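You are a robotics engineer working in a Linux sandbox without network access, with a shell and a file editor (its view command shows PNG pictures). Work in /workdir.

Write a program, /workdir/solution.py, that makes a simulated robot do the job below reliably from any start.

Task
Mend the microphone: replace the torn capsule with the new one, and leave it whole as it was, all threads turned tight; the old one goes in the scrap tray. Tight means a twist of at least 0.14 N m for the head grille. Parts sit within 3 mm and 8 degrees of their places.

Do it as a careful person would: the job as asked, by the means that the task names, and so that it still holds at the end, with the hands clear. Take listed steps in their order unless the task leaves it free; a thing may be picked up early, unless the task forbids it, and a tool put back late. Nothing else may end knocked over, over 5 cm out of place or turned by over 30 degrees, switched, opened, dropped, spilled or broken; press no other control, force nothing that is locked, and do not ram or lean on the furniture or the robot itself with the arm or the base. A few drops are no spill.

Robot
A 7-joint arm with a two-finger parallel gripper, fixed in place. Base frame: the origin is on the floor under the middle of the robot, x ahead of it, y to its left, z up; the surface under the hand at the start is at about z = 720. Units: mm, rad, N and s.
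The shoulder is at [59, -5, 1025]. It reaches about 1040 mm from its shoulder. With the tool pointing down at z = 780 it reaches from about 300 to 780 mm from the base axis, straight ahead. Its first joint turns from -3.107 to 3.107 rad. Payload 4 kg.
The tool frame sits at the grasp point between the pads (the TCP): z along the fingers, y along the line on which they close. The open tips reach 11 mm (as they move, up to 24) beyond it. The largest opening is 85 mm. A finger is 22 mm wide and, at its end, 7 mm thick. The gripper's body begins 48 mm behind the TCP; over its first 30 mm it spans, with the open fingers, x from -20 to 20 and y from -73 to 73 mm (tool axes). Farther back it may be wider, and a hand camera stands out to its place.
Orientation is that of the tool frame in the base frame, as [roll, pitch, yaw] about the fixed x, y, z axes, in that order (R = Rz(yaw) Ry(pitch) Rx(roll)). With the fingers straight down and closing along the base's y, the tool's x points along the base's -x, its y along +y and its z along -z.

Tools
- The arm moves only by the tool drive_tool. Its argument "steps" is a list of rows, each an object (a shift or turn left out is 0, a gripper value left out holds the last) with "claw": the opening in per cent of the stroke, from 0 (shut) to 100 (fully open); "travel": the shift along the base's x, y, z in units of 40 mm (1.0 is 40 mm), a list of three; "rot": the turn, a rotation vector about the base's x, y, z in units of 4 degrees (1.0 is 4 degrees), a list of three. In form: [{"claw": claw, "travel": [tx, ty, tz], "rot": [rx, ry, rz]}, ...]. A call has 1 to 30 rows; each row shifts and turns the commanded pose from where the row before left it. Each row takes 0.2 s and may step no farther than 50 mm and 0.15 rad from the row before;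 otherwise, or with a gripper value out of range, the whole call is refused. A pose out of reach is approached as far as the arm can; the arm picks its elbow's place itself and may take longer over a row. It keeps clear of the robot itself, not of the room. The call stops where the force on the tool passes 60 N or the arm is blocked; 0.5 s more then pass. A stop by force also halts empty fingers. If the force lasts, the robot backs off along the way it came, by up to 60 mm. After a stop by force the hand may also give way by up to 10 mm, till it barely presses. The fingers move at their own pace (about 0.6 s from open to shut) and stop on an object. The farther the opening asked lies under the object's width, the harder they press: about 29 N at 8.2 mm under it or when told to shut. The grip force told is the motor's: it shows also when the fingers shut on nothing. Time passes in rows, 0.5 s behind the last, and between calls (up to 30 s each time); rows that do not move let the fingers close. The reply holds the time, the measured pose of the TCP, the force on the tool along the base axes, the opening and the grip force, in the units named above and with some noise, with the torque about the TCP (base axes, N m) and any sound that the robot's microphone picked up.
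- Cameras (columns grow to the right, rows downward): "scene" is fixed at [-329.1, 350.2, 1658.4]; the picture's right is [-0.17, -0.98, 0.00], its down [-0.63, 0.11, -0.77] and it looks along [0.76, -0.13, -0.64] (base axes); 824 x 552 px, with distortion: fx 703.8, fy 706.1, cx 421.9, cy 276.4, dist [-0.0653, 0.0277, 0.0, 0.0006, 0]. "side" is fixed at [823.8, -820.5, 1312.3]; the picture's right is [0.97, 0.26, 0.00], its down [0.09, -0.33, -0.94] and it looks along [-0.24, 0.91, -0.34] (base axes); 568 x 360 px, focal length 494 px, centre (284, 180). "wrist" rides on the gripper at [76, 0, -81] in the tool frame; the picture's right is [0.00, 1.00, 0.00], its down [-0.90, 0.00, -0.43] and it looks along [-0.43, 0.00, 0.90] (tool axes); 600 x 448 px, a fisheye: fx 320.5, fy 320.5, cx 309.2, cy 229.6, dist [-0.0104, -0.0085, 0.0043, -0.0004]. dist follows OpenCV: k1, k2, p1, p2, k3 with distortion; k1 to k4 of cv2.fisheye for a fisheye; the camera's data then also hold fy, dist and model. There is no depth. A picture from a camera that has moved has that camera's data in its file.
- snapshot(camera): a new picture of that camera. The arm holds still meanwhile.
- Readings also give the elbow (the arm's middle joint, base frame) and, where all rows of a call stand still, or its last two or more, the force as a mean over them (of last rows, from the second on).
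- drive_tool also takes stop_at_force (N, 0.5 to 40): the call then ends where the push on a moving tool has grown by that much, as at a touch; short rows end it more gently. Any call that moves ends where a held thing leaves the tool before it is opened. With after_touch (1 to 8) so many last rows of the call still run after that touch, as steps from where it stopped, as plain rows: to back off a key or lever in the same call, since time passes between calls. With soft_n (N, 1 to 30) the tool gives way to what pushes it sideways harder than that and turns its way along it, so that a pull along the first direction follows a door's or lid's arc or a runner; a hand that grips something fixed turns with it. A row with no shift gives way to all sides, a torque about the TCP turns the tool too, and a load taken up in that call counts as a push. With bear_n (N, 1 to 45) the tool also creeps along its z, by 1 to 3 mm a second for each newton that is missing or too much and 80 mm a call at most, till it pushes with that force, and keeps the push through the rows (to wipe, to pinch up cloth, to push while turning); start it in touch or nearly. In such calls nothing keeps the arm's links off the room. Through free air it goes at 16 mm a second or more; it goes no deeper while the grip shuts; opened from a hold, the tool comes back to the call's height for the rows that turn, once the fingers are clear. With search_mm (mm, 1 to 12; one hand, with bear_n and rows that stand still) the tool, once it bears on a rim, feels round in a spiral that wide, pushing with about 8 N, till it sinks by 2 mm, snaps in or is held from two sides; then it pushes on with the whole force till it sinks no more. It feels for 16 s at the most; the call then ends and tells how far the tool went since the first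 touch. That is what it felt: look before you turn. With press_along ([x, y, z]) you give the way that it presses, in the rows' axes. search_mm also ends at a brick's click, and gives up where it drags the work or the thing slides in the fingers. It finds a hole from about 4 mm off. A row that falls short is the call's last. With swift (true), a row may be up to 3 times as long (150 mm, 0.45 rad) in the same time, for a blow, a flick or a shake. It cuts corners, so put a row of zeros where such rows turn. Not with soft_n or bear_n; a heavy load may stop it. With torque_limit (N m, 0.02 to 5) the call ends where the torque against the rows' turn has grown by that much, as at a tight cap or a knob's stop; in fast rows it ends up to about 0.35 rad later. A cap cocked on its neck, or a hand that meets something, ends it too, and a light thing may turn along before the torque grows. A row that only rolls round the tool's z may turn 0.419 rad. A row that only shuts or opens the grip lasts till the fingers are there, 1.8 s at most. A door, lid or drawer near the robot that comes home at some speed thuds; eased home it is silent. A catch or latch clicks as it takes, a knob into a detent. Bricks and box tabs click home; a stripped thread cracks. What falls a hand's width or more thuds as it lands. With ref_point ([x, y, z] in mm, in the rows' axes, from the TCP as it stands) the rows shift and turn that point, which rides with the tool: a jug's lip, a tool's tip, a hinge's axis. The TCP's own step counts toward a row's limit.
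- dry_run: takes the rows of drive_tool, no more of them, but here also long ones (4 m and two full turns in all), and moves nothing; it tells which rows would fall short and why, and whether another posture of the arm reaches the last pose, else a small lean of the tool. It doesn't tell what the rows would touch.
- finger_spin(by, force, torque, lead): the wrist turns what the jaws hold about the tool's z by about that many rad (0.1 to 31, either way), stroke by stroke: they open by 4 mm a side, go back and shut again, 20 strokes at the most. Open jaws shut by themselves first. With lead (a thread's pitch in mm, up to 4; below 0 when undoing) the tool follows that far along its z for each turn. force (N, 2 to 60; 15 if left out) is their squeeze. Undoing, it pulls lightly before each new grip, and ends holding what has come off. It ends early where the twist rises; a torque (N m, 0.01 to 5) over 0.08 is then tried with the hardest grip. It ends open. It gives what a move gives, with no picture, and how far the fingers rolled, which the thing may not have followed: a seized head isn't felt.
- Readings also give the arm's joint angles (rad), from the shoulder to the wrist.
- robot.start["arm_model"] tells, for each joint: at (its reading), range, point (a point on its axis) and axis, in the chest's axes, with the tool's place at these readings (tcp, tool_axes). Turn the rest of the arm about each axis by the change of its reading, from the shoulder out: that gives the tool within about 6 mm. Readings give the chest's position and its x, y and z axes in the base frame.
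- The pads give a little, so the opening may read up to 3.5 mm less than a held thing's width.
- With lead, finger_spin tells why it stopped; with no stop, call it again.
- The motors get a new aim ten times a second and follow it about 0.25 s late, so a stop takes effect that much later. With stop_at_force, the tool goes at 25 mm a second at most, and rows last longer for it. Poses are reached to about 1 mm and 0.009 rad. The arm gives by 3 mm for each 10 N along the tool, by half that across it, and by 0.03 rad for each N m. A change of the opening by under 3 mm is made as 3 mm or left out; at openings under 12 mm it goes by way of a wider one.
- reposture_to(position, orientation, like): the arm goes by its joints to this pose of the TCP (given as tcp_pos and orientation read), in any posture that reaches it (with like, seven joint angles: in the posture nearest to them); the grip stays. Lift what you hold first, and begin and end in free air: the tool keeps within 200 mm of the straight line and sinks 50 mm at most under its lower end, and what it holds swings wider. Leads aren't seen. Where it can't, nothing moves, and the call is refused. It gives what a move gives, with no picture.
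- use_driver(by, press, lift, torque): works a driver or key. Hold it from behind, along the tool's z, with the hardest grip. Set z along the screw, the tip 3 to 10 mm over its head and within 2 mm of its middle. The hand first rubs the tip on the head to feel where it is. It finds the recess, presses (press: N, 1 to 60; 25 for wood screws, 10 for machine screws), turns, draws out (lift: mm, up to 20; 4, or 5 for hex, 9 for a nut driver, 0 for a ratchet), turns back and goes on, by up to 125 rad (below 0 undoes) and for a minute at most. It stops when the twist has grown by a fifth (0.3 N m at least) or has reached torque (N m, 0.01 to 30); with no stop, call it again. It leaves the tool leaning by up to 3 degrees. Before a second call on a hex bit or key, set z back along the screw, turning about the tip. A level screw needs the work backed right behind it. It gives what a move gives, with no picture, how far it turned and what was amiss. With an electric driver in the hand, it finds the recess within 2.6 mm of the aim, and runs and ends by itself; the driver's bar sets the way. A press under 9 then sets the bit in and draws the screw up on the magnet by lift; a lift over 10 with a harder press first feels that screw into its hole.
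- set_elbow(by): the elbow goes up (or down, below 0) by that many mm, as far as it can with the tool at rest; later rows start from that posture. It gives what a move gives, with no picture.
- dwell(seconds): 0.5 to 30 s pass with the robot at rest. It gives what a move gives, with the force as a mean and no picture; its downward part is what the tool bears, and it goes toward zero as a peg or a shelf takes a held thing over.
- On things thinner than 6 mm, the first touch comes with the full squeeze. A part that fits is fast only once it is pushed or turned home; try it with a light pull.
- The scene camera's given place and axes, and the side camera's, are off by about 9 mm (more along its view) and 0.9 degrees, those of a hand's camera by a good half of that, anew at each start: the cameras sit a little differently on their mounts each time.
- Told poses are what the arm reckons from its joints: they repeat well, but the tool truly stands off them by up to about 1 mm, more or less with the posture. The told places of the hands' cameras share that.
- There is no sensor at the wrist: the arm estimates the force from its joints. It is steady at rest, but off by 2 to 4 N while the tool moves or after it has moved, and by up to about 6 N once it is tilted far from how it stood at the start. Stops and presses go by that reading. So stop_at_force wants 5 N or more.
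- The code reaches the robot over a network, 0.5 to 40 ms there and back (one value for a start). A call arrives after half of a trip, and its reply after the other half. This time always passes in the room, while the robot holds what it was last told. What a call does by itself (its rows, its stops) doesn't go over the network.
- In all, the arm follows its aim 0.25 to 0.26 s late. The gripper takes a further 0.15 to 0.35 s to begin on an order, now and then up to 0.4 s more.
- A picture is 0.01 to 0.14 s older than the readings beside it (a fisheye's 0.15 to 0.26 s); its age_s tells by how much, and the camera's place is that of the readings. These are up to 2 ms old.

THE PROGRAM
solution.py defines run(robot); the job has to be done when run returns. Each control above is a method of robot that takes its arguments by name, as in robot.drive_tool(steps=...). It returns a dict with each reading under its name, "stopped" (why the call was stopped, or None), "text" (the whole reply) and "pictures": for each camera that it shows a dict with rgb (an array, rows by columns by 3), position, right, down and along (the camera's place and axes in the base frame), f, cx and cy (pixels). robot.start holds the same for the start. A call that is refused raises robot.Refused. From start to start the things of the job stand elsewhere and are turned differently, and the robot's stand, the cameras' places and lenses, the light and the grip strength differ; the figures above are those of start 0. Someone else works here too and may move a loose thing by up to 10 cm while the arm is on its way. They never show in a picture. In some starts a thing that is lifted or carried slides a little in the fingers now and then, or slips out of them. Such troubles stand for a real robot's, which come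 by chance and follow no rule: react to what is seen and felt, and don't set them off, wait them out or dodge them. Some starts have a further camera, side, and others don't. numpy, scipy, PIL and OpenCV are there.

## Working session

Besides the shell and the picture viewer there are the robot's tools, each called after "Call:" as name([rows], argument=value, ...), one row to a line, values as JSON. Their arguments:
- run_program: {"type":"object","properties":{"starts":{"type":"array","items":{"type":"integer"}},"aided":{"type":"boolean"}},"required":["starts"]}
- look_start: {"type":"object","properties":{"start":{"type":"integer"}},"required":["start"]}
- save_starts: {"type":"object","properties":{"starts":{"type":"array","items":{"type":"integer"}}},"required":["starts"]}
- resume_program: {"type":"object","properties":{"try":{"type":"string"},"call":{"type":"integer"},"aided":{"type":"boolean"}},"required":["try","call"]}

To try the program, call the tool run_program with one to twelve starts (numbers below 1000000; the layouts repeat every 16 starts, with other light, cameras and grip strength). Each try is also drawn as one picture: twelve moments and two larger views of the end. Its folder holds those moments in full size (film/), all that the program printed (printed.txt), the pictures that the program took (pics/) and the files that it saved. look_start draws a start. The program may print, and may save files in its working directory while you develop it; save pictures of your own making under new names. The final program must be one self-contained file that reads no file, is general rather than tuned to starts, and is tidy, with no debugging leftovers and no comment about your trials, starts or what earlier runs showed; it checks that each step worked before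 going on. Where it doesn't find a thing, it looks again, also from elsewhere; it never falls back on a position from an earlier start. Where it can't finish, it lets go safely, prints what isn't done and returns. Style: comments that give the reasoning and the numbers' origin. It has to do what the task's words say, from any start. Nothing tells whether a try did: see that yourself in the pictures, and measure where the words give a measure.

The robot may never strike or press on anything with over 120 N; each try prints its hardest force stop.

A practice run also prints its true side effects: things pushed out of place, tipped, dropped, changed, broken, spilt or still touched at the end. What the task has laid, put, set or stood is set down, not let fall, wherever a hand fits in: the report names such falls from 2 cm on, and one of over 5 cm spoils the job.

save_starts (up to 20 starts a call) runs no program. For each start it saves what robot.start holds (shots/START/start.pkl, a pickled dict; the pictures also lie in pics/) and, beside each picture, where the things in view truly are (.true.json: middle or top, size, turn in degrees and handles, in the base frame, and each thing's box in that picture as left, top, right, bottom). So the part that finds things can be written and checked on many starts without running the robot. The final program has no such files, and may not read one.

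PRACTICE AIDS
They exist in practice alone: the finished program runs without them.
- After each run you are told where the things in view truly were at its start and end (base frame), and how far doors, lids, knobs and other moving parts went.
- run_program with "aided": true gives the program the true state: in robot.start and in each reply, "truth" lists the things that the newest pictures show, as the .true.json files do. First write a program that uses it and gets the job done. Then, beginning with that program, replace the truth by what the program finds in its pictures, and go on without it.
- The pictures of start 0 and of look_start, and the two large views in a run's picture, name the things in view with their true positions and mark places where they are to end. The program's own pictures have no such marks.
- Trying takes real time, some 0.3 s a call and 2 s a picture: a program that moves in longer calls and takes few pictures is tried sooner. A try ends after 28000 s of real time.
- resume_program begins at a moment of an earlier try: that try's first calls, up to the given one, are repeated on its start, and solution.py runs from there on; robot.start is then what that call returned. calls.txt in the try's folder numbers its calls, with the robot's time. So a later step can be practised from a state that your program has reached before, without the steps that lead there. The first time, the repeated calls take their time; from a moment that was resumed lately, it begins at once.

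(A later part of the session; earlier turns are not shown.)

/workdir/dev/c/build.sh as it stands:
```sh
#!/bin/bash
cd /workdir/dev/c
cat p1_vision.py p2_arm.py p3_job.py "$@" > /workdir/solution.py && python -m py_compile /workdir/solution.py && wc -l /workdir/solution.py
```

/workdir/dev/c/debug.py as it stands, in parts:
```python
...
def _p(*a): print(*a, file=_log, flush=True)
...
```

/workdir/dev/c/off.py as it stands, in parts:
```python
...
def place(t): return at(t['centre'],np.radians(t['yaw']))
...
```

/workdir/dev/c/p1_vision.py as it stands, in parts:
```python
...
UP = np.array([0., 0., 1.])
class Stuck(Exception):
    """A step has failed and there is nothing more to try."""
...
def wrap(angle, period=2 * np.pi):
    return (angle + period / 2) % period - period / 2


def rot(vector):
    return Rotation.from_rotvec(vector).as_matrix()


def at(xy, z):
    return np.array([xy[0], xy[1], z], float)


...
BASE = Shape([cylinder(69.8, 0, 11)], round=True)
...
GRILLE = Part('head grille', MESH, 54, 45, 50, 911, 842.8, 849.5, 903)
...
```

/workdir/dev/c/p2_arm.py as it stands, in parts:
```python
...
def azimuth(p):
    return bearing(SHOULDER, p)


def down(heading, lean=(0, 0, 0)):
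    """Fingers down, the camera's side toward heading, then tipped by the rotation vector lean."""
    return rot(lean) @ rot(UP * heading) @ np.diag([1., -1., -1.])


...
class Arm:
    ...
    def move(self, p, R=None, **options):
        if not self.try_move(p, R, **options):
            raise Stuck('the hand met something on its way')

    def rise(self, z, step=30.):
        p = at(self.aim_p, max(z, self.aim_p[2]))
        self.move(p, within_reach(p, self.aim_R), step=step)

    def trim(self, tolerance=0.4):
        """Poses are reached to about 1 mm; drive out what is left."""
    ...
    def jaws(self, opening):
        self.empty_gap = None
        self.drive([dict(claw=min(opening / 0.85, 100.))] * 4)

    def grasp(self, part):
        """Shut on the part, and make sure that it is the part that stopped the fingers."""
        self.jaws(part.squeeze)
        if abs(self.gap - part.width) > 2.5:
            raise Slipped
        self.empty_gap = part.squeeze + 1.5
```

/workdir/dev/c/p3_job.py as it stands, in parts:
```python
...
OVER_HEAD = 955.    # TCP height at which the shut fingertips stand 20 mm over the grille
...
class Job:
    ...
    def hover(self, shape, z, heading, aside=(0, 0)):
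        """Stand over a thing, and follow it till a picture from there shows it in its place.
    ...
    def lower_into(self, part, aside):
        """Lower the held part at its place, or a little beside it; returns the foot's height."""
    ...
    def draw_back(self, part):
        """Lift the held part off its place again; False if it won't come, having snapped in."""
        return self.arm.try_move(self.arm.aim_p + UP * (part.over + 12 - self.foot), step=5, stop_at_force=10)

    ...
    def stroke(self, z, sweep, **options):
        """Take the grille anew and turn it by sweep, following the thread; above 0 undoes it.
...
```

Call:
run_program(starts=[61,71,72,73,74,75,76,77,78,79,80,82], aided=true)

```text
start 61: the program ran to its end; ended at 705 s after 357 calls; force stops 0; side effects: none; picture: runs/032_start61/film.png
truly, at the start (base frame, mm): capsule middle [759.0, 108.0, 761.0], turned -45.0 degrees; head grille middle [674.0, 236.0, 875.0], turned -45.0 degrees; scrap tray top [575.0, 398.0, 736.0], turned -45.0 degrees
truly, at the end (base frame, mm): capsule middle [675.0, 237.0, 873.0], turned -46.0 degrees; head grille middle [675.0, 237.0, 875.0], turned -107.0 degrees; torn capsule middle [575.0, 399.0, 759.0], turned -53.0 degrees; scrap tray top [576.0, 399.0, 736.0], turned -45.0 degrees; announcer microphone middle [675.0, 237.0, 795.0], turned -45.0 degrees; blue work board middle [653.0, 215.0, 733.0], turned -45.0 degrees; scrap tray middle [576.0, 399.0, 743.0], turned -45.0 degrees; microphone leaflet middle [856.0, 468.0, 853.0], turned -42.0 degrees
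The microphone is mended.

start 71: the program ran to its end; ended at 658 s after 326 calls; force stops 0; side effects: none; picture: runs/032_start71/film.png
truly, at the start (base frame, mm): capsule middle [723.0, 73.0, 761.0], turned -45.0 degrees; head grille middle [638.0, 200.0, 875.0], turned -45.0 degrees; scrap tray top [539.0, 363.0, 736.0], turned -45.0 degrees; announcer microphone middle [638.0, 200.0, 795.0], turned -45.0 degrees; blue work board middle [617.0, 179.0, 733.0], turned -45.0 degrees
truly, at the end (base frame, mm): capsule middle [637.0, 201.0, 873.0], turned -46.0 degrees; head grille middle [637.0, 201.0, 875.0], turned -113.0 degrees; torn capsule middle [538.0, 364.0, 759.0], turned -53.0 degrees; scrap tray top [539.0, 363.0, 736.0], turned -45.0 degrees; announcer microphone middle [637.0, 201.0, 795.0], turned -46.0 degrees; blue work board middle [617.0, 179.0, 733.0], turned -45.0 degrees; microphone leaflet middle [782.0, 424.0, 853.0], turned -45.0 degrees; scrap tray middle [539.0, 363.0, 743.0], turned -45.0 degrees
The microphone is mended.

start 72: the program ran to its end; ended at 653 s after 331 calls; force stops 0; side effects: none; picture: runs/032_start72/film.png
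truly, at the start (base frame, mm): capsule middle [688.0, 179.0, 761.0], turned -45.0 degrees; head grille middle [603.0, 306.0, 875.0], turned -45.0 degrees; scrap tray top [504.0, 469.0, 736.0], turned -45.0 degrees; announcer microphone middle [603.0, 306.0, 795.0], turned -45.0 degrees; blue work board middle [582.0, 285.0, 733.0], turned -45.0 degrees
truly, at the end (base frame, mm): capsule middle [602.0, 306.0, 873.0], turned -45.0 degrees; head grille middle [602.0, 306.0, 875.0], turned -118.0 degrees; torn capsule middle [504.0, 468.0, 759.0], turned -44.0 degrees; scrap tray top [504.0, 469.0, 736.0], turned -45.0 degrees; announcer microphone middle [602.0, 306.0, 795.0], turned -45.0 degrees; blue work board middle [582.0, 285.0, 733.0], turned -45.0 degrees; scrap tray middle [504.0, 469.0, 743.0], turned -45.0 degrees; microphone leaflet middle [844.0, 457.0, 853.0], turned -49.0 degrees
The microphone is mended.

start 73: the program ran to its end; ended at 659 s after 328 calls; force stops 0; side effects: none; picture: runs/032_start73/film.png
truly, at the start (base frame, mm): capsule middle [723.0, 214.0, 761.0], turned -45.0 degrees; head grille middle [639.0, 342.0, 875.0], turned -45.0 degrees; scrap tray top [540.0, 504.0, 736.0], turned -45.0 degrees; announcer microphone middle [639.0, 342.0, 795.0], turned -45.0 degrees; scrap tray middle [540.0, 504.0, 743.0], turned -45.0 degrees; blue work board middle [617.0, 320.0, 733.0], turned -45.0 degrees
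truly, at the end (base frame, mm): capsule middle [639.0, 342.0, 873.0], turned -45.0 degrees; head grille middle [639.0, 342.0, 875.0], turned -126.0 degrees; torn capsule middle [539.0, 504.0, 759.0], turned -44.0 degrees; scrap tray top [540.0, 505.0, 736.0], turned -45.0 degrees; announcer microphone middle [639.0, 342.0, 795.0], turned -45.0 degrees; blue work board middle [618.0, 320.0, 733.0], turned -45.0 degrees; scrap tray middle [540.0, 505.0, 743.0], turned -45.0 degrees; microphone leaflet middle [819.0, 583.0, 853.0], turned -54.0 degrees
The microphone is mended.

start 74: the program ran to its end; ended at 657 s after 335 calls; force stops 0; side effects: none; picture: runs/032_start74/film.png
truly, at the start (base frame, mm): capsule middle [759.0, 37.0, 761.0], turned -45.0 degrees; head grille middle [674.0, 165.0, 875.0], turned -45.0 degrees; scrap tray top [575.0, 327.0, 736.0], turned -45.0 degrees; scrap tray middle [575.0, 327.0, 743.0], turned -45.0 degrees
truly, at the end (base frame, mm): capsule middle [676.0, 165.0, 873.0], turned -45.0 degrees; head grille middle [676.0, 165.0, 875.0], turned -103.0 degrees; torn capsule middle [576.0, 328.0, 759.0], turned -58.0 degrees; scrap tray top [576.0, 328.0, 736.0], turned -45.0 degrees; announcer microphone middle [676.0, 165.0, 795.0], turned -45.0 degrees; blue work board middle [653.0, 143.0, 733.0], turned -45.0 degrees; scrap tray middle [576.0, 328.0, 743.0], turned -45.0 degrees; microphone leaflet middle [900.0, 330.0, 853.0], turned -42.0 degrees
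The microphone is mended.

start 75: the program ran to its end; ended at 653 s after 336 calls; force stops 0; side effects: none; picture: runs/032_start75/film.png
truly, at the start (base frame, mm): capsule middle [653.0, 73.0, 761.0], turned -45.0 degrees; head grille middle [568.0, 200.0, 875.0], turned -45.0 degrees; scrap tray top [469.0, 363.0, 736.0], turned -45.0 degrees
truly, at the end (base frame, mm): capsule middle [569.0, 201.0, 873.0], turned -46.0 degrees; head grille middle [569.0, 201.0, 875.0], turned -113.0 degrees; torn capsule middle [469.0, 364.0, 759.0], turned -49.0 degrees; scrap tray top [469.0, 363.0, 736.0], turned -45.0 degrees; announcer microphone middle [569.0, 201.0, 795.0], turned -45.0 degrees; blue work board middle [547.0, 179.0, 733.0], turned -45.0 degrees; scrap tray middle [469.0, 363.0, 743.0], turned -45.0 degrees; microphone leaflet middle [826.0, 411.0, 853.0], turned -31.0 degrees
The microphone is mended.

start 76: the program ran to its end; ended at 642 s after 319 calls; force stops 0; side effects: none; picture: runs/032_start76/film.png
truly, at the start (base frame, mm): capsule middle [688.0, 108.0, 761.0], turned -45.0 degrees; head grille middle [603.0, 236.0, 875.0], turned -45.0 degrees; scrap tray top [504.0, 398.0, 736.0], turned -45.0 degrees; announcer microphone middle [603.0, 236.0, 795.0], turned -45.0 degrees; blue work board middle [582.0, 214.0, 733.0], turned -45.0 degrees; scrap tray middle [504.0, 398.0, 743.0], turned -45.0 degrees
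truly, at the end (base frame, mm): capsule middle [604.0, 236.0, 873.0], turned -46.0 degrees; head grille middle [604.0, 236.0, 875.0], turned -112.0 degrees; torn capsule middle [507.0, 397.0, 759.0], turned -48.0 degrees; scrap tray top [504.0, 398.0, 736.0], turned -45.0 degrees; announcer microphone middle [604.0, 236.0, 795.0], turned -45.0 degrees; blue work board middle [582.0, 214.0, 733.0], turned -45.0 degrees; scrap tray middle [504.0, 398.0, 743.0], turned -45.0 degrees; microphone leaflet middle [864.0, 397.0, 853.0], turned -41.0 degrees
The microphone is mended.

start 77: the program ran to its end; ended at 666 s after 339 calls; force stops 0; side effects: none; picture: runs/032_start77/film.png
truly, at the start (base frame, mm): capsule middle [759.0, 108.0, 761.0], turned -45.0 degrees; head grille middle [674.0, 236.0, 875.0], turned -45.0 degrees; scrap tray top [575.0, 398.0, 736.0], turned -45.0 degrees; scrap tray middle [575.0, 398.0, 743.0], turned -45.0 degrees; announcer microphone middle [674.0, 236.0, 795.0], turned -45.0 degrees; blue work board middle [653.0, 214.0, 733.0], turned -45.0 degrees
truly, at the end (base frame, mm): capsule middle [674.0, 236.0, 873.0], turned -45.0 degrees; head grille middle [674.0, 236.0, 875.0], turned -113.0 degrees; torn capsule middle [575.0, 398.0, 759.0], turned -53.0 degrees; scrap tray top [575.0, 399.0, 736.0], turned -45.0 degrees; announcer microphone middle [674.0, 236.0, 795.0], turned -45.0 degrees; blue work board middle [653.0, 215.0, 733.0], turned -45.0 degrees; scrap tray middle [575.0, 399.0, 743.0], turned -45.0 degrees; microphone leaflet middle [856.0, 468.0, 853.0], turned -42.0 degrees
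The microphone is mended.

start 78: the program ran to its end; ended at 661 s after 327 calls; force stops 0; side effects: none; picture: runs/032_start78/film.png
truly, at the start (base frame, mm): capsule middle [723.0, 144.0, 761.0], turned -45.0 degrees; head grille middle [638.0, 271.0, 875.0], turned -45.0 degrees; scrap tray top [539.0, 434.0, 736.0], turned -45.0 degrees
truly, at the end (base frame, mm): capsule middle [640.0, 271.0, 873.0], turned -45.0 degrees; head grille middle [640.0, 271.0, 875.0], turned -114.0 degrees; torn capsule middle [541.0, 434.0, 759.0], turned -48.0 degrees; scrap tray top [541.0, 434.0, 736.0], turned -45.0 degrees; announcer microphone middle [640.0, 271.0, 795.0], turned -45.0 degrees; blue work board middle [618.0, 250.0, 733.0], turned -45.0 degrees; scrap tray middle [541.0, 434.0, 743.0], turned -45.0 degrees; microphone leaflet middle [894.0, 457.0, 853.0], turned -48.0 degrees
The microphone is mended.

start 79: the program ran to its end; ended at 646 s after 319 calls; force stops 0; side effects: none; picture: runs/032_start79/film.png
truly, at the start (base frame, mm): capsule middle [688.0, 38.0, 761.0], turned -45.0 degrees; head grille middle [603.0, 165.0, 875.0], turned -45.0 degrees; scrap tray top [504.0, 327.0, 736.0], turned -45.0 degrees; announcer microphone middle [603.0, 165.0, 795.0], turned -45.0 degrees
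truly, at the end (base frame, mm): capsule middle [603.0, 165.0, 873.0], turned -45.0 degrees; head grille middle [603.0, 165.0, 875.0], turned -106.0 degrees; torn capsule middle [505.0, 327.0, 759.0], turned -53.0 degrees; scrap tray top [504.0, 328.0, 736.0], turned -45.0 degrees; announcer microphone middle [603.0, 165.0, 795.0], turned -45.0 degrees; blue work board middle [582.0, 144.0, 733.0], turned -45.0 degrees; scrap tray middle [504.0, 328.0, 743.0], turned -45.0 degrees; microphone leaflet middle [786.0, 401.0, 853.0], turned -55.0 degrees
The microphone is mended.

start 80: the program ran to its end; ended at 644 s after 324 calls; force stops 0; side effects: none; picture: runs/032_start80/film.png
truly, at the start (base frame, mm): capsule middle [653.0, 73.0, 761.0], turned -45.0 degrees; head grille middle [568.0, 200.0, 875.0], turned -45.0 degrees; scrap tray top [469.0, 363.0, 736.0], turned -45.0 degrees; announcer microphone middle [568.0, 200.0, 795.0], turned -45.0 degrees; blue work board middle [547.0, 179.0, 733.0], turned -45.0 degrees
truly, at the end (base frame, mm): capsule middle [568.0, 200.0, 873.0], turned -46.0 degrees; head grille middle [568.0, 200.0, 875.0], turned -111.0 degrees; torn capsule middle [466.0, 366.0, 759.0], turned -48.0 degrees; scrap tray top [469.0, 363.0, 736.0], turned -45.0 degrees; announcer microphone middle [568.0, 200.0, 795.0], turned -46.0 degrees; blue work board middle [547.0, 179.0, 733.0], turned -45.0 degrees; scrap tray middle [469.0, 363.0, 743.0], turned -45.0 degrees; microphone leaflet middle [721.0, 433.0, 853.0], turned -38.0 degrees
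The microphone is mended.

start 82: the program ran to its end; ended at 667 s after 336 calls; force stops 0; side effects: none; picture: runs/032_start82/film.png
truly, at the start (base frame, mm): capsule middle [794.0, 73.0, 761.0], turned -45.0 degrees; head grille middle [709.0, 200.0, 875.0], turned -45.0 degrees; scrap tray top [610.0, 363.0, 736.0], turned -45.0 degrees
truly, at the end (base frame, mm): capsule middle [709.0, 201.0, 873.0], turned -46.0 degrees; head grille middle [709.0, 201.0, 875.0], turned -115.0 degrees; torn capsule middle [611.0, 362.0, 759.0], turned -55.0 degrees; scrap tray top [611.0, 363.0, 736.0], turned -45.0 degrees; announcer microphone middle [709.0, 201.0, 795.0], turned -46.0 degrees; blue work board middle [688.0, 179.0, 733.0], turned -45.0 degrees; microphone leaflet middle [950.0, 311.0, 853.0], turned -45.0 degrees; scrap tray middle [611.0, 363.0, 743.0], turned -45.0 degrees
The microphone is mended.
```

```bash
cd /workdir/dev/c; python rep.py 032 | cut -c1-300
```

```text
032_start61 t705 Fxy5 n:57.5 n:51.9 +1.2 -0.1 search:True p:51.5 +1.2 -0.1 h:49.3 h:42.8 s0.64 s0.02 +0.2 
032_start71 t658 Fxy6 n:57.7 n:51.9 +1.7 +0.0 p:51.1 +1.1 +0.0 h:42.7 s0.58 s0.01 -0.2 
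032_start72 t653 Fxy5 n:57.5 n:51.9 +1.2 +0.0 p:51.4 +1.5 +0.2 h:42.8 s0.75 s0.25 +0.0 
032_start73 t659 Fxy5 n:57.5 n:51.7 +1.1 +0.0 p:51.3 +1.3 +0.1 H[2.0,0.5,0.0][0,0]/0.98 h:42.8 s0.94 s0.03 +0.4 
032_start74 t657 Fxy4 H[-0.3,0.2,-0.0][0,3]/0.92 n:57.1 n:51.6 +1.0 -0.2 p:51.4 +1.2 +0.1 h:42.6 s0.80 s0.27 +0.2 
032_start75 t653 Fxy6 n:57.4 n:51.8 +1.1 +0.2 p:51.2 +1.4 +0.1 h:42.7 s0.67 s0.03 -0.1 
032_start76 t642 Fxy6 n:57.2 n:51.8 +1.1 +0.1 p:51.2 +1.3 +0.1 h:42.9 s0.63 s0.05 +0.2 
032_start77 t666 Fxy6 n:57.3 n:52.0 +1.0 +0.0 p:51.3 +1.2 +0.0 h:43.2 s0.66 s0.03 +0.0 
032_start78 t661 Fxy7 n:57.5 n:51.8 +1.0 +0.0 p:51.2 +0.9 -0.2 h:42.5 s0.64 s0.12 +0.0 
032_start79 t646 Fxy7 H[-0.5,1.4,3.6][1,-3]/0.95 n:57.6 n:51.9 +1.1 -0.1 p:51.3 +1.1 +0.1 h:43.0 s0.67 s0.02 -0.2 
032_start80 t644 Fxy7 H[-0.1,-0.0,-0.0][0,3]/0.97 n:57.4 H[0.2,-1.9,-0.2][0,4]/0.95 n:51.8 +0.9 +0.1 p:51.5 +1.1 -0.3 h:42.8 s0.66 s0.01 +0.0 
032_start82 t667 Fxy6 n:57.5 n:52.1 +1.2 +0.0 p:51.4 +1.2 +0.1 h:42.9 s0.66 s0.00 -0.1 
```

```bash
cd /workdir/runs; grep -B12 "> search" 031_start70/log.txt | grep -m3 "pic" | cut -c1-220; grep -m1 -A1 "hover<hover_parked<park" 031_start70/log.txt | cut -c1-200;  grep -B40 -m1 "> search" 031_start70/log.txt | grep -A1 "pic.* hover" | cut -c1-220; grep "pic.*look_past" -A3 032_start61/log.txt | tail -9 | sed 's/new\[.*screen/screen/; s/torn.*mic/mic/'| cut -c1-170
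```

```text
  25 pic5 look_round<search<survey new[723, 2, 761]/-45/0 grille[638, 130, 875]/-45/0 mic[638, 130, 795]/-45/0 tray[539, 292, 743]/-45/0
  29 pic6 look_round<search<survey new[723, 2, 761]/-45/0 grille[638, 130, 875]/-45/0 mic[638, 130, 795]/-45/0 tray[539, 292, 743]/-45/0
  33 pic7 look_round<search<survey new[723, 2, 761]/-45/0 grille[638, 130, 875]/-45/0 mic[638, 130, 795]/-45/0 tray[539, 292, 743]/-45/0
  89 pic10 hover<hover_parked<park new[723, 2, 761]/-45/0 screen[638, 129, 877]/-45/0 grille[482, 123, 768]/-75/0 mic[638, 129, 795]/-45/0 tray[539, 292, 743]/-45/0
   fit grille [481.11 122.69  -0.  ] 0.74
 281 pic30 hover<look_past<lower_into screen[675, 236, 877]/-52/0 grille[615, 234, 991]/-108/0 mic[675, 236, 795]/-45/0 tray[576, 399, 743]/-45/0
   fit base [676.52 238.44   2.37] 1.00
   > fit_held [-0.62  0.54 -0.  ] [ 0. -0.] 1.00
 282 t528 lower_into<fit_on<carry [678.0, 239.3, 964.1] h0.06 F [ 0.3 -0.7 -1.2] Mz -0.15 g 53.5 q3 0.35   
--
 292 pic31 hover<look_past<lower_into screen[675, 236, 877]/-52/0 grille[613, 234, 990]/-107/0 mic[675, 236, 795]/-45/0 tray[576, 399, 743]/-45/0
   fit base [676.38 238.61   2.37] 1.00
   > fit_held [-0.22 -0.58 -0.  ] [0. 0.] 1.00
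 293 t547 lower_into<fit_on<carry [676.9, 239.1, 962.8] h0.06 F [ 0.5 -0.4 -1. ] Mz -0.13 g 53.5 q3 0.31   
```

```bash
cd /workdir/runs; head -60 031_start70/log.txt | grep "fit " | tr -s ' ' | cut -c1-90; for s in board tray block base; do echo $s $(for f in 029* 03[012]*; do awk '/> feel_top/{exit} /fit '$s'/{if($NF>m)m=$NF} END{print m}' <(awk '/> search/{exit} /hover</{exit} {print}' $f/log.txt); done | sort -n | head -8); done; sed -n '/ 281 pic30/,/ 292 pic31/p' 032_start61/log.txt | grep -v "fit\|pic" | cut -c1-150 | head -7
```

```text
 fit board [ -4.69 -0.04 1.54 0.01 -0.01 -0. 615.86 108.27 2.35] 0.75
 fit base [637.4 129.35 2.35] 0.78
 fit base [530.26 299.4 2.35] 0.04
 fit base [287.81 187.84 2.35] 0.01
 fit tray [540.15 291.91 2.35] 0.41
 fit tray [642.06 113.05 2.56] 0.09
 fit tray [282.84 182.29 2.77] 0.02
 fit tray [540.31 291.64 2.35] 0.60
 fit tray [624.79 120.18 3.01] 0.09
 fit tray [284.44 180.7 2.79] 0.02
 fit block [721.7 1.3 2.35] 0.99
 fit block [626.18 176.66 3.3 ] 0.11
 fit block [598.25 389.14 3.93] 0.08
 fit base [637.38 129.34 2.35] 0.77
board 0.67 0.69 0.69 0.70 0.70 0.71 0.71 0.71
tray 0.53 0.54 0.56 0.56 0.56 0.57 0.57 0.58
block 0.81 0.82 0.83 0.86 0.87 0.89 0.89
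base 0.76 0.76 0.76 0.76 0.76 0.76 0.76 0.76
 286 t535 sink<touch<lower_into [677.6, 239.0, 901.3] h0.06 F [ 1.1 -0.7 -1.9] Mz -0.02 g 53.5 q3 0.34 {'stop_at_force': 9}  
   > lower_into head grille (0, 0) foot 849.3 hold [-0.86  0.4  49.9 ]
 289 t542 rise<travel<hover [677.4, 239.1, 1009.1] h0.06 F [ 0.7 -0.8 -1. ] Mz -0.13 g 53.5 q3 0.33   
 290 t543 travel<hover<look_past [615.5, 234.5, 1008.4] h0.06 F [ 1.3 -0.3 -1.2] Mz -0.12 g 53.5 q3 0.33   
 291 t544 travel<hover<look_past [615.5, 235.0, 1002.8] h0.06 F [ 0.2 -1.  -2.4] Mz 0.05 g 53.5 q3 0.33   
```

```bash
cd /workdir/dev/c; cat > probe.py <<'E'
_fit_on = Job.fit_on
def fit_on(self, part):
    if part.shape.round:
        for ax in (0, 1):
            for sg in (1, -1):
                for d in (1., 1.8, 2.6):
                    a = [0, 0]; a[ax] = sg * d
                    foot = self.lower_into(part, tuple(a)); self.draw_back(part)
                    _p('   PROBE', part.name[0], a, '%.1f' % foot)
                    if foot > part.seat + .4 * (part.rim - part.seat): break
    return _fit_on(self, part)
Job.fit_on = fit_on
_refit = Job.refit_grille
def refit_grille(self):
    _refit(self); arm = self.arm
    arm.rise(OVER_HEAD); arm.jaws(70); xy = self.place[BASE]
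    arm.move(at(xy, 888), down(azimuth(xy))); arm.trim(0.3); arm.grasp(GRILLE)
    M = []
    for k in range(14):
        r = self.robot.r.dwell(seconds=3); M.append(r['moment'][2])
        M[-1] = np.mean([self.robot.r.dwell(seconds=.5)['moment'][2] for _ in range(6)])
        arm.move(arm.aim_p, rot(UP * 0.012) @ arm.aim_R)
    _p('   UNDO', np.array(M)); arm.jaws(85)
Job.refit_grille = refit_grille
E
./build.sh debug.py probe.py
```

```text
1115 /workdir/solution.py
```

Call:
run_program(starts=[61,73,82,69,65], aided=true)

```text
start 61: the program ran to its end; ended at 1190 s after 671 calls; force stops 0; side effects: none; picture: runs/033_start61/film.png
truly, at the start (base frame, mm): capsule middle [759.0, 108.0, 761.0], turned -45.0 degrees; head grille middle [674.0, 236.0, 875.0], turned -45.0 degrees; scrap tray top [575.0, 398.0, 736.0], turned -45.0 degrees
truly, at the end (base frame, mm): capsule middle [661.0, 234.0, 873.0], turned -45.0 degrees; head grille middle [661.0, 234.0, 875.0], turned -99.0 degrees; torn capsule middle [571.0, 402.0, 759.0], turned -52.0 degrees; scrap tray top [575.0, 399.0, 736.0], turned -45.0 degrees; announcer microphone middle [661.0, 234.0, 795.0], turned -46.0 degrees; blue work board middle [653.0, 215.0, 733.0], turned -45.0 degrees; scrap tray middle [575.0, 399.0, 743.0], turned -45.0 degrees; microphone leaflet middle [856.0, 468.0, 853.0], turned -42.0 degrees
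The microphone is mended.

start 73: the program ran to its end; ended at 1179 s after 662 calls; force stops 0; side effects: none; picture: runs/033_start73/film.png
truly, at the start (base frame, mm): capsule middle [723.0, 214.0, 761.0], turned -45.0 degrees; head grille middle [639.0, 342.0, 875.0], turned -45.0 degrees; scrap tray top [540.0, 504.0, 736.0], turned -45.0 degrees; announcer microphone middle [639.0, 342.0, 795.0], turned -45.0 degrees; scrap tray middle [540.0, 504.0, 743.0], turned -45.0 degrees; blue work board middle [617.0, 320.0, 733.0], turned -45.0 degrees
truly, at the end (base frame, mm): capsule middle [632.0, 334.0, 873.0], turned -47.0 degrees; head grille middle [632.0, 334.0, 875.0], turned -126.0 degrees; torn capsule middle [538.0, 507.0, 759.0], turned -44.0 degrees; scrap tray top [540.0, 505.0, 736.0], turned -45.0 degrees; announcer microphone middle [632.0, 334.0, 795.0], turned -47.0 degrees; blue work board middle [617.0, 320.0, 733.0], turned -45.0 degrees; scrap tray middle [540.0, 505.0, 743.0], turned -45.0 degrees; microphone leaflet middle [819.0, 583.0, 853.0], turned -54.0 degrees
The microphone is mended.

start 82: the program ran to its end; ended at 1233 s after 702 calls; force stops 0; side effects: none; picture: runs/033_start82/film.png
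truly, at the start (base frame, mm): capsule middle [794.0, 73.0, 761.0], turned -45.0 degrees; head grille middle [709.0, 200.0, 875.0], turned -45.0 degrees; scrap tray top [610.0, 363.0, 736.0], turned -45.0 degrees
truly, at the end (base frame, mm): capsule middle [705.0, 198.0, 873.0], turned -46.0 degrees; head grille middle [705.0, 198.0, 875.0], turned -97.0 degrees; torn capsule middle [609.0, 363.0, 759.0], turned -54.0 degrees; scrap tray top [610.0, 363.0, 736.0], turned -45.0 degrees; announcer microphone middle [705.0, 198.0, 795.0], turned -46.0 degrees; blue work board middle [688.0, 180.0, 733.0], turned -45.0 degrees; microphone leaflet middle [950.0, 311.0, 853.0], turned -45.0 degrees; scrap tray middle [610.0, 363.0, 743.0], turned -45.0 degrees
The microphone is mended.

start 69: the program ran to its end; ended at 1298 s after 729 calls; force stops 0; side effects: none; picture: runs/033_start69/film.png
truly, at the start (base frame, mm): capsule middle [463.0, -460.0, 761.0], turned -90.0 degrees; head grille middle [493.0, -310.0, 875.0], turned -90.0 degrees; scrap tray top [538.0, -125.0, 736.0], turned -90.0 degrees; announcer microphone middle [493.0, -310.0, 795.0], turned -90.0 degrees; blue work board middle [463.0, -310.0, 733.0], turned -90.0 degrees; scrap tray middle [538.0, -125.0, 743.0], turned -90.0 degrees
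truly, at the end (base frame, mm): capsule middle [479.0, -278.0, 873.0], turned -126.0 degrees; head grille middle [479.0, -278.0, 875.0], turned -135.0 degrees; torn capsule middle [538.0, -126.0, 759.0], turned -104.0 degrees; scrap tray top [538.0, -125.0, 736.0], turned -90.0 degrees; announcer microphone middle [479.0, -278.0, 795.0], turned -126.0 degrees; blue work board middle [464.0, -311.0, 733.0], turned -90.0 degrees; scrap tray middle [538.0, -125.0, 743.0], turned -90.0 degrees; microphone leaflet middle [817.0, -315.0, 853.0], turned -98.0 degrees
The microphone is mended.

start 65: the program ran to its end; ended at 1359 s after 770 calls; force stops 0; side effects: mic body was pushed out of place; picture: runs/033_start65/film.png
truly, at the start (base frame, mm): capsule middle [617.0, 108.0, 761.0], turned -45.0 degrees; head grille middle [532.0, 235.0, 875.0], turned -45.0 degrees; scrap tray top [433.0, 398.0, 736.0], turned -45.0 degrees; announcer microphone middle [532.0, 235.0, 795.0], turned -45.0 degrees; blue work board middle [511.0, 214.0, 733.0], turned -45.0 degrees; scrap tray middle [433.0, 398.0, 743.0], turned -45.0 degrees
truly, at the end (base frame, mm): capsule middle [493.0, 194.0, 873.0], turned -31.0 degrees; head grille middle [493.0, 194.0, 875.0], turned -118.0 degrees; torn capsule middle [434.0, 399.0, 759.0], turned -43.0 degrees; scrap tray top [434.0, 399.0, 736.0], turned -45.0 degrees; announcer microphone middle [493.0, 194.0, 795.0], turned -31.0 degrees; blue work board middle [512.0, 215.0, 733.0], turned -45.0 degrees; scrap tray middle [434.0, 399.0, 743.0], turned -45.0 degrees; microphone leaflet middle [781.0, 438.0, 853.0], turned -60.0 degrees
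The microphone is mended.
```

```bash
cd /workdir/runs; for d in 033_*; do echo $d $(grep PROBE $d/log.txt | sed 's/   PROBE //; s/, /,/; s/\] 8/]:/; s/ \[/[/' ); grep UNDO $d/log.txt; done
```

```text
033_start61 p[1.0,0]:51.8 p[1.8,0]:54.5 p[-1.0,0]:52.1 p[-1.8,0]:51.9 p[-2.6,0]:51.8 p[0,1.0]:55.4 p[0,-1.0]:52.0 p[0,-1.8]:51.9 p[0,-2.6]:53.9 h[1.0,0]:43.0 h[1.8,0]:49.3 h[-1.0,0]:42.5 h[-1.8,0]:42.6 h[-2.6,0]:51.5 h[0,1.0]:83.9 h[0,-1.0]:44.3 h[0,-1.8]:44.6 h[0,-2.6]:43.9
   UNDO [-0.01 -0.17 -0.18 -0.18 -0.19 -0.21 -0.25 -0.28 -0.28 -0.23 -0.17 -0.08 -0.11 -0.06]
033_start65 p[1.0,0]:54.8 p[-1.0,0]:50.8 p[-1.8,0]:49.0 p[-2.6,0]:53.2 p[0,1.0]:52.9 p[0,-1.0]:49.7 p[0,-1.8]:49.5 p[0,-2.6]:53.0 h[1.0,0]:42.9 h[1.8,0]:43.7 h[2.6,0]:43.5 h[-1.0,0]:45.4 h[-1.8,0]:42.8 h[1.0,0]:42.7 h[1.8,0]:42.2 h[2.6,0]:42.9 h[-1.0,0]:43.7 h[-1.8,0]:41.4 h[-2.6,0]:40.1 h[0,1.0]:41.2 h[0,1.8]:41.1 h[0,2.6]:47.1 h[0,-1.0]:41.5 h[0,-1.8]:42.6 h[0,-2.6]:39.6
   UNDO [-0.13 -0.33 -0.36 -0.38 -0.4  -0.41 -0.36 -0.4  -0.34 -0.29 -0.29 -0.3  -0.32 -0.32]
033_start69 p[1.0,0]:51.6 p[1.8,0]:54.3 p[-1.0,0]:51.6 p[-1.8,0]:55.2 p[0,1.0]:55.1 p[0,-1.0]:51.7 p[0,-1.8]:51.7 p[0,-2.6]:55.1 h[1.0,0]:42.7 h[1.8,0]:44.7 h[1.0,0]:42.8 h[1.8,0]:43.2 h[2.6,0]:43.2 h[-1.0,0]:42.7 h[-1.8,0]:42.0 h[-2.6,0]:50.5 h[0,1.0]:42.3 h[0,1.8]:46.9 h[0,-1.0]:41.0 h[0,-1.8]:39.8 h[0,-2.6]:39.8
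   UNDO [ 0.03 -0.2  -0.14 -0.12 -0.14 -0.06 -0.09 -0.07 -0.01 -0.01 -0.05 -0.04 -0.03 -0.05]
033_start73 p[1.0,0]:49.6 p[1.8,0]:54.3 p[-1.0,0]:50.9 p[-1.8,0]:51.2 p[-2.6,0]:51.2 p[0,1.0]:53.4 p[0,-1.0]:52.9 h[1.0,0]:42.7 h[1.8,0]:43.4 h[2.6,0]:42.1 h[-1.0,0]:41.4 h[-1.8,0]:40.4 h[-2.6,0]:41.0 h[0,1.0]:40.1 h[0,1.8]:39.4 h[0,2.6]:46.6 h[0,-1.0]:39.5 h[0,-1.8]:38.9 h[0,-2.6]:38.9
   UNDO [ 0.09 -0.17 -0.16 -0.2  -0.11 -0.19 -0.19 -0.12 -0.22 -0.22 -0.14 -0.06 -0.23 -0.23]
033_start82 p[1.0,0]:51.5 p[1.8,0]:52.1 p[2.6,0]:53.8 p[-1.0,0]:51.6 p[-1.8,0]:54.7 p[0,1.0]:54.1 p[0,-1.0]:49.3 p[0,-1.8]:52.9 h[1.0,0]:42.9 h[1.8,0]:42.3 h[2.6,0]:41.9 h[-1.0,0]:40.4 h[-1.8,0]:40.7 h[-2.6,0]:41.0 h[0,1.0]:40.5 h[0,1.8]:39.0 h[0,2.6]:45.8 h[0,-1.0]:45.2 h[0,-1.8]:38.4 h[0,-2.6]:45.5
   UNDO [ 0.07 -0.09 -0.09 -0.1  -0.15 -0.1  -0.09 -0.21 -0.23 -0.18 -0.19 -0.1  -0.08 -0.16]
```

```bash
cd /workdir/dev/c; cat > probe2.py <<'E'
def curve(self, step, n, limit=None):
    arm = self.arm; M = []; h0 = arm.heading
    for k in range(n):
        M.append(np.mean([self.robot.r.dwell(seconds=.5)['moment'][2] for _ in range(4)]))
        if limit and abs(M[-1] - M[0]) > limit: break
        arm.move(arm.aim_p, rot(UP * step) @ arm.aim_R)
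    _p('   CURVE %+.2f turned %.2f' % (step, wrap(arm.heading - h0)), ' '.join('%d' % round(100 * m) for m in M))
def remove_grille(self):
    arm = self.arm
    self.hover(BASE, OVER_HEAD, lambda: azimuth(self.place[BASE])); xy = self.place[BASE]
    arm.move(at(xy, 888), down(azimuth(xy))); arm.trim(0.3); arm.grasp(GRILLE)
    curve(self, .02, 30); curve(self, -.02, 50, .6); curve(self, .02, 30)
    for _ in range(2):
        _p('   CURVE stroke', self.stroke(888, -1.1, turn=0.04, torque_limit=0.5), self.robot.last['text'][-300:].replace('\n', ' '))
    arm.jaws(70); arm.move(at(xy, 888), down(azimuth(xy))); arm.trim(0.3); arm.grasp(GRILLE)
    curve(self, .02, 30)
    arm.jaws(70); curve(self, -.02, 8); curve(self, .02, 8)
    raise Stuck('end')
Job.remove_grille = remove_grille
E
./build.sh debug.py probe2.py
```

```text
1110 /workdir/solution.py
```

Call:
run_program(starts=[1,7], aided=true)

```text
start 1: the program ran to its end; ended at 768 s after 722 calls; force stops 0; side effects: none; picture: runs/034_start1/film.png
truly, at the start (base frame, mm): capsule middle [617.0, 108.0, 761.0], turned -45.0 degrees; head grille middle [532.0, 236.0, 875.0], turned -45.0 degrees; scrap tray top [433.0, 398.0, 736.0], turned -45.0 degrees; announcer microphone middle [532.0, 236.0, 795.0], turned -45.0 degrees; scrap tray middle [433.0, 398.0, 743.0], turned -45.0 degrees; blue work board middle [511.0, 214.0, 733.0], turned -45.0 degrees
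truly, at the end (base frame, mm): capsule middle [618.0, 109.0, 761.0], turned -45.0 degrees; head grille middle [533.0, 236.0, 875.0], turned -13.0 degrees; scrap tray top [434.0, 398.0, 736.0], turned -45.0 degrees; announcer microphone middle [533.0, 236.0, 795.0], turned -44.0 degrees; blue work board middle [512.0, 215.0, 733.0], turned -45.0 degrees; scrap tray middle [434.0, 398.0, 743.0], turned -45.0 degrees; microphone leaflet middle [781.0, 439.0, 853.0], turned -60.0 degrees
Stopped: end. Not done: unscrew the head grille; take off the pop screen; put the torn capsule in the scrap tray; fit the new capsule; put the pop screen back; screw the head grille on tight.

start 7: the program ran to its end; ended at 888 s after 824 calls; force stops 0; side effects: none; picture: runs/034_start7/film.png
truly, at the start (base frame, mm): capsule middle [723.0, 73.0, 761.0], turned -45.0 degrees; head grille middle [638.0, 200.0, 875.0], turned -45.0 degrees; scrap tray top [539.0, 363.0, 736.0], turned -45.0 degrees
truly, at the end (base frame, mm): capsule middle [724.0, 73.0, 761.0], turned -45.0 degrees; head grille middle [639.0, 201.0, 875.0], turned -13.0 degrees; scrap tray top [540.0, 363.0, 736.0], turned -45.0 degrees; announcer microphone middle [639.0, 201.0, 795.0], turned -45.0 degrees; blue work board middle [618.0, 179.0, 733.0], turned -45.0 degrees; microphone leaflet middle [782.0, 424.0, 853.0], turned -45.0 degrees; scrap tray middle [540.0, 363.0, 743.0], turned -45.0 degrees
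Stopped: end. Not done: unscrew the head grille; take off the pop screen; put the torn capsule in the scrap tray; fit the new capsule; put the pop screen back; screw the head grille on tight.
```

```bash
cd /workdir/runs; grep -h CURVE 034_*/log.txt | cut -c1-420
```

```text
   CURVE +0.02 turned 0.60 -13 -26 -21 -28 -34 -30 -31 -31 -32 -32 -35 -34 -33 -33 -34 -35 -32 -35 -36 -31 -33 -30 -27 -25 -28 -30 -23 -21 -22 -19
   CURVE -0.02 turned -0.55 -17 -10 -7 -3 -6 -3 0 3 8 4 4 5 11 11 19 26 20 20 18 18 17 14 12 12 13 16 15 17 21 66
   CURVE +0.02 turned 0.57 58 -3 -28 -25 -25 -30 -30 -33 -34 -32 -30 -31 -29 -25 -23 -21 -21 -20 -18 -18 -12 -14 -14 -10 -11 -6 -8 -8 -10 -6
   CURVE stroke (np.float64(0.5695831607051451), False) , 1.04, 0.075] elbow: [280.2, 133.9, 1358.1] joints allow a turn about the tool's z of: [3.84, -3.84] chest position: [0.1, -0.0, 1024.8] chest axes: [[1.0, 0.0, 0.0], [0.0, 1.0, 0.0], [0.0, 0.0, 1.0]] stopped in row 17: the torque grew by the amount asked; the commanded pose is now the measured one
   CURVE stroke (np.float64(0.006579568046493511), False) 1.033, 0.553] elbow: [291.0, 111.9, 1359.0] joints allow a turn about the tool's z of: [4.363, -3.316] chest position: [0.1, -0.0, 1024.8] chest axes: [[1.0, 0.0, 0.0], [0.0, 1.0, 0.0], [0.0, 0.0, 1.0]] stopped in row 2: the torque grew by the amount asked; the commanded pose is now the measured one
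   CURVE +0.02 turned 0.60 4 -16 -12 -24 -22 -26 -26 -25 -22 -26 -27 -26 -27 -30 -27 -22 -22 -22 -16 -13 -16 -9 -16 -13 -14 -8 -4 -1 -1 -1
   CURVE -0.02 turned -0.16 0 0 -1 -3 1 1 -4 -4
   CURVE +0.02 turned 0.16 1 2 4 10 11 3 5 5
   CURVE +0.02 turned 0.60 6 -17 -22 -26 -23 -24 -23 -20 -22 -24 -20 -17 -11 -17 -10 -17 -6 -19 -16 -11 -8 -7 -11 -8 -12 -10 -8 -12 -10 -11
   CURVE -0.02 turned -0.96 -5 -5 -3 -6 -2 -1 -3 -2 2 6 5 12 11 20 21 17 20 21 27 28 26 23 21 27 32 27 27 26 20 19 47 42 40 46 35 34 34 30 40 38 35 37 29 27 20 12 22 10 44 61
   CURVE +0.02 turned 0.58 59 8 -16 -20 -19 -20 -14 -14 -14 -7 -9 -8 -12 -10 -10 -16 -16 -20 -17 -20 -18 -16 -11 -17 -10 -11 -4 -2 -2 -4
   CURVE stroke (np.float64(0.9479875152582384), False) .321, -0.082] elbow: [336.0, 189.2, 1279.8] joints allow a turn about the tool's z of: [3.142, -3.84] chest position: [-0.1, 0.1, 1024.6] chest axes: [[1.0, 0.0, 0.0], [0.0, 1.0, 0.0], [0.0, 0.0, 1.0]] stopped in row 26: the torque grew by the amount asked; the commanded pose is now the measured one
   CURVE stroke (np.float64(0.002011589846621531), False)  1.25, 0.775] elbow: [339.1, 161.0, 1295.0] joints allow a turn about the tool's z of: [4.189, -2.793] chest position: [-0.1, 0.1, 1024.6] chest axes: [[1.0, 0.0, 0.0], [0.0, 1.0, 0.0], [0.0, 0.0, 1.0]] stopped in row 2: the torque grew by the amount asked; the commanded pose is now the measured one
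   CURVE +0.02 turned 0.60 15 -7 -12 -15 -16 -11 -12 -13 -15 -16 -15 -15 -14 -15 -15 -15 -9 -8 -3 -6 -6 -3 -4 -2 -4 1 -4 2 5 8
   CURVE -0.02 turned -0.16 10 9 9 6 6 8 8 10
   CURVE +0.02 turned 0.16 10 12 7 2 4 7 2 6
```

```bash
cd /workdir/runs; for n in 65 69; do grep "pic.*mic\|PROBE h\|   ! \|fit_held" 033_start$n/log.txt | sed -n '/PROBE h/,$p' | sed -E 's/.*(grille[^\/]*\/-?[0-9]+\/[0-9]+).*(mic[^\/]*\/-?[0-9]+).*/\1 \2/; s/   > fit_held/ H/; s/   PROBE//' | tr -s ' ' | tr '\n' ' ' | sed 's/ h /\n h /g' | cut -c1-200 | head -14; echo; done
```

```text
 h [1.0, 0] 842.9 grille[471, 233, 990]/-114/0 mic[531, 234, 795]/-45  H [ 0.2 -0.05 1.43] [-0. 0.] 1.00 
 h [1.8, 0] 843.7 grille[470, 231, 987]/-112/1 mic[531, 231, 795]/-44  H [-1.4 0. 3.32] [-0. 0.] 1.00 
 h [2.6, 0] 843.5 grille[469, 231, 977]/-102/4 mic[531, 226, 795]/-33  H [-4.21 -0.22 7.51] [-0. -0.] 1.00 
 h [-1.0, 0] 845.4 grille[466, 227, 978]/-105/3 mic[531, 226, 795]/-33  H [0.11 0.31 1.67] [-0. -0.] 1.00 
 h [-1.8, 0] 842.8 grille[465, 227, 976]/-105/3 mic[523, 222, 795]/-32 grille[458, 225, 976]/-107/3 mic[523, 222, 795]/-32  H [-2.9 0.22 4.68] [ 0. -0.] 1.00  ! lower_into BadHold() grille[370, 250, 7
 h [1.0, 0] 842.7 grille[462, 231, 985]/-115/1 mic[523, 222, 795]/-32  H [-0.4 0.37 -0. ] [ 0. -0.] 1.00 
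 h [1.8, 0] 842.2 grille[464, 233, 991]/-115/0 mic[518, 217, 795]/-32  H [-1. -0.35 0. ] [-0. 0.] 1.00 
 h [2.6, 0] 842.9 grille[458, 230, 990]/-117/4 mic[514, 209, 795]/-32 grille[455, 225, 989]/-120/4 mic[514, 209, 795]/-32  H [-3.61 -0.08 1.1 ] [-0. 0.] 1.00 
 h [-1.0, 0] 843.7 grille[453, 226, 991]/-120/4 mic[514, 209, 795]/-32  H [-0.31 0.29 2.25] [ 0. -0.] 1.00 
 h [-1.8, 0] 841.4 grille[452, 227, 989]/-120/4 mic[514, 209, 795]/-32  H [ 0.37 -0.47 -0. ] [0. 0.] 1.00 
 h [-2.6, 0] 840.1 grille[452, 226, 989]/-120/2 mic[504, 202, 795]/-33 grille[442, 223, 989]/-124/2 mic[504, 202, 795]/-33  H [-0.34 0.86 -0. ] [ 0. -0.] 0.96 
 h [0, 1.0] 841.2 grille[445, 224, 988]/-125/0 mic[504, 202, 795]/-33  H [ 0.77 0.01 -0. ] [ 0. -0.] 1.00 
 h [0, 1.8] 841.1 grille[443, 225, 988]/-124/1 mic[497, 201, 795]/-33  H [-0.71 -0.2 -0. ] [ 0. -0.] 1.00 


 h [1.0, 0] 842.7 grille[450, -267, 980]/-160/1 mic[494, -307, 795]/-89  H [0.42 0.07 8.98] [-0. 0.] 1.00 
 h [1.8, 0] 844.7 grille[450, -267, 959]/-147/1 mic[448, -266, 875]/-70 grille[495, -307, 964]/106/0 mic[495, -306, 880]/-174 grille[495, -307, 964]/-178/1 mic[494, -304, 795]/-126 grille[494, -307, 9
 h [1.0, 0] 842.8 grille[450, -260, 990]/-147/5 mic[487, -296, 795]/-127 grille[443, -252, 990]/-147/5 mic[487, -296, 795]/-127  H [-4.45 -0.24 1.92] [-0. 0.] 1.00 
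 h [1.8, 0] 843.2 grille[442, -253, 990]/-147/4 mic[488, -296, 795]/-127  H [0.57 0.11 0. ] [-0. 0.] 1.00 
 h [2.6, 0] 843.2 grille[443, -253, 990]/-147/3 mic[488, -296, 795]/-127  H [ 0.12 0.11 -0. ] [-0. -0.] 0.98 
 h [-1.0, 0] 842.7 grille[443, -251, 990]/-147/3 mic[488, -296, 795]/-127  H [-0.02 -0.04 -0. ] [ 0. -0.] 0.98 
 h [-1.8, 0] 842.0 grille[443, -251, 990]/-148/2 mic[483, -288, 795]/-127 grille[437, -244, 990]/-147/2 mic[483, -288, 795]/-127  H [-1. -0.19 0. ] [0. 0.] 0.96 
 h [-2.6, 0] 850.5 grille[435, -245, 990]/-147/2 mic[483, -288, 795]/-127  H [ 0.1 0.32 -0. ] [0. 0.] 0.96 
 h [0, 1.0] 842.3 grille[436, -243, 990]/-147/7 mic[479, -279, 795]/-127 grille[431, -236, 989]/-145/7 mic[479, -279, 795]/-127  H [-4.7 -0.19 2.4 ] [-0. 0.] 0.92 
 h [0, 1.8] 846.9 grille[431, -237, 990]/-145/2 mic[480, -279, 795]/-127  H [ 2.13 -0.46 -0. ] [0. 0.] 0.94 
 h [0, -1.0] 841.0 grille[430, -236, 988]/-145/3 mic[480, -279, 795]/-127  H [-0.68 0.05 1.14] [0. 0.] 0.94 
 h [0, -1.8] 839.8 grille[429, -236, 989]/-145/3 mic[480, -279, 795]/-127  H [ 0.35 -0.18 -0. ] [0. 0.] 0.92 
 h [0, -2.6] 839.8 grille[430, -238, 989]/-145/2 mic[480, -279, 795]/-127  H [-0.11 0.26 -0. ] [0. 0.] 0.92 grille[479, -278, 875]/-144/0 mic[479, -278, 795]/-127 
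```

```bash
cd /workdir/runs; grep -A14 -m1 "> lower_into head grille (1.8, 0)" 033_start69/log.txt | grep -v "fit \|pic" | cut -c1-200;  grep -B3 -m1 "> lower_into head grille (1.8, 0)" 033_start69/log.txt | cut -c1-150; grep -h "unscrew<carry" 032*/log.txt | grep stop_at | cut -c1-130 | awk '{print $9,$10,$11,$12}' | tr '\n' ' '
```

```text
   > lower_into head grille (1.8, 0) foot 844.7 hold [ 0.64  0.35 59.48]
 370 t683 draw_back<fit_on<carry [493.9, -306.5, 903.9] h-0.73 F [-0.3 -0.2 -3.3] Mz 0.07 g 54.5 q3 0.15 {'stop_at_force': 10} STOP in row 3: the force on the tool changed by as much a 
   PROBE h [1.8, 0] 844.7
 371 t685 rise<travel<hover [494.5, -306.9, 1010.2] h-0.73 F [  0.4  -0.2 -22.1] Mz 0.04 g 52.8 q3 0.16   
 372 t688 travel<hover<look_past [450.3, -266.0, 1010.3] h-0.74 F [  0.2   0.  -22.4] Mz 0.08 g 52.8 q3 0.16   
 373 t689 travel<hover<look_past [450.2, -265.9, 1005.1] h-0.74 F [  0.2   0.4 -21.6] Mz 0.17 g 52.8 q3 0.16   
 375 t690 rise<travel<look_round [450.2, -266.1, 1010.3] h-0.74 F [  0.6   0.5 -22.6] Mz 0.04 g 52.8 q3 0.16   
 376 t695 travel<look_round<search [495.6, -306.6, 1010.2] h-2.62 F [ -0.2  -0.3 -22.4] Mz 0.05 g 52.8 q3 0.58   
 377 t696 travel<look_round<search [495.6, -306.6, 1010.3] h-2.62 F [  0.   -0.6 -22.3] Mz 0.05 g 52.8 q3 0.58   
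 379 t697 rise<travel<look_round [495.6, -306.6, 1010.3] h-2.62 F [ -0.   -0.7 -22.3] Mz 0.04 g 52.8 q3 0.58   
 380 t701 travel<look_round<search [495.6, -306.5, 1009.9] h-1.29 F [ 0.9 -0.3 -1.2] Mz 0.15 g 52.8 q3 0.28   
 381 t702 travel<look_round<search [495.6, -306.5, 1010.3] h-1.29 F [ 0.7  0.2 -0.3] Mz 0.15 g 52.8 q3 0.28   
 367 t679 lower_into<fit_on<carry [495.3, -306.4, 913.6] h-0.73 F [ 0.2 -0.3 -1. ] Mz 0.19 g 54.5 q3 0.15 {'stop_at_force': 9}  
 368 t680 sink<touch<lower_into [495.4, -306.3, 910.4] h-0.73 F [ 0.6 -0.5 -0.8] Mz 0.18 g 54.5 q3 0.15 {'stop_at_force': 9}  
 369 t682 touch<lower_into<fit_on [493.8, -306.4, 904.2] h-0.73 F [ 0.   0.  -0.1] Mz 0.09 g 54.5 q3 0.15 {'stop_at_force': 7} STOP in row 6: the forc
   > lower_into head grille (1.8, 0) foot 844.7 hold [ 0.64  0.35 59.48]
[-0.5 0.1 -0.4] Mz [ 0. -0.4 -1.8] [-0.5 2. 2.1] Mz [0.7 1.9 0.6] Mz [-1. 0.6 0.2] Mz [-0.5 0.6 -0.3] Mz [-0.7 -1.9 2.2] Mz [-1.6 -0.5 2.2] Mz [ 4.1 -0.3 0.3] [2.6 0. 0.2] Mz [0. 1.8 2. ] [-2.3 1.8 0. ] [-0.2 1.3 2.6] Mz [-0.4 1.8 1.3] Mz [-0.4 0.8 1. ] [-0.8 0.9 -2.1] Mz [-1.8 -0.3 1.7] Mz [-0.8 -1.3 -1.3] Mz [ 0.9 -0.1 1.2] [-0.1 -0.5 -0.6] Mz [-0.4 1.6 -0.2] Mz [-0.2 1.5 -2.4] Mz [-0.4 -0.4 -1.9] Mz [-0.4 -1.9 -2.5] Mz 
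```

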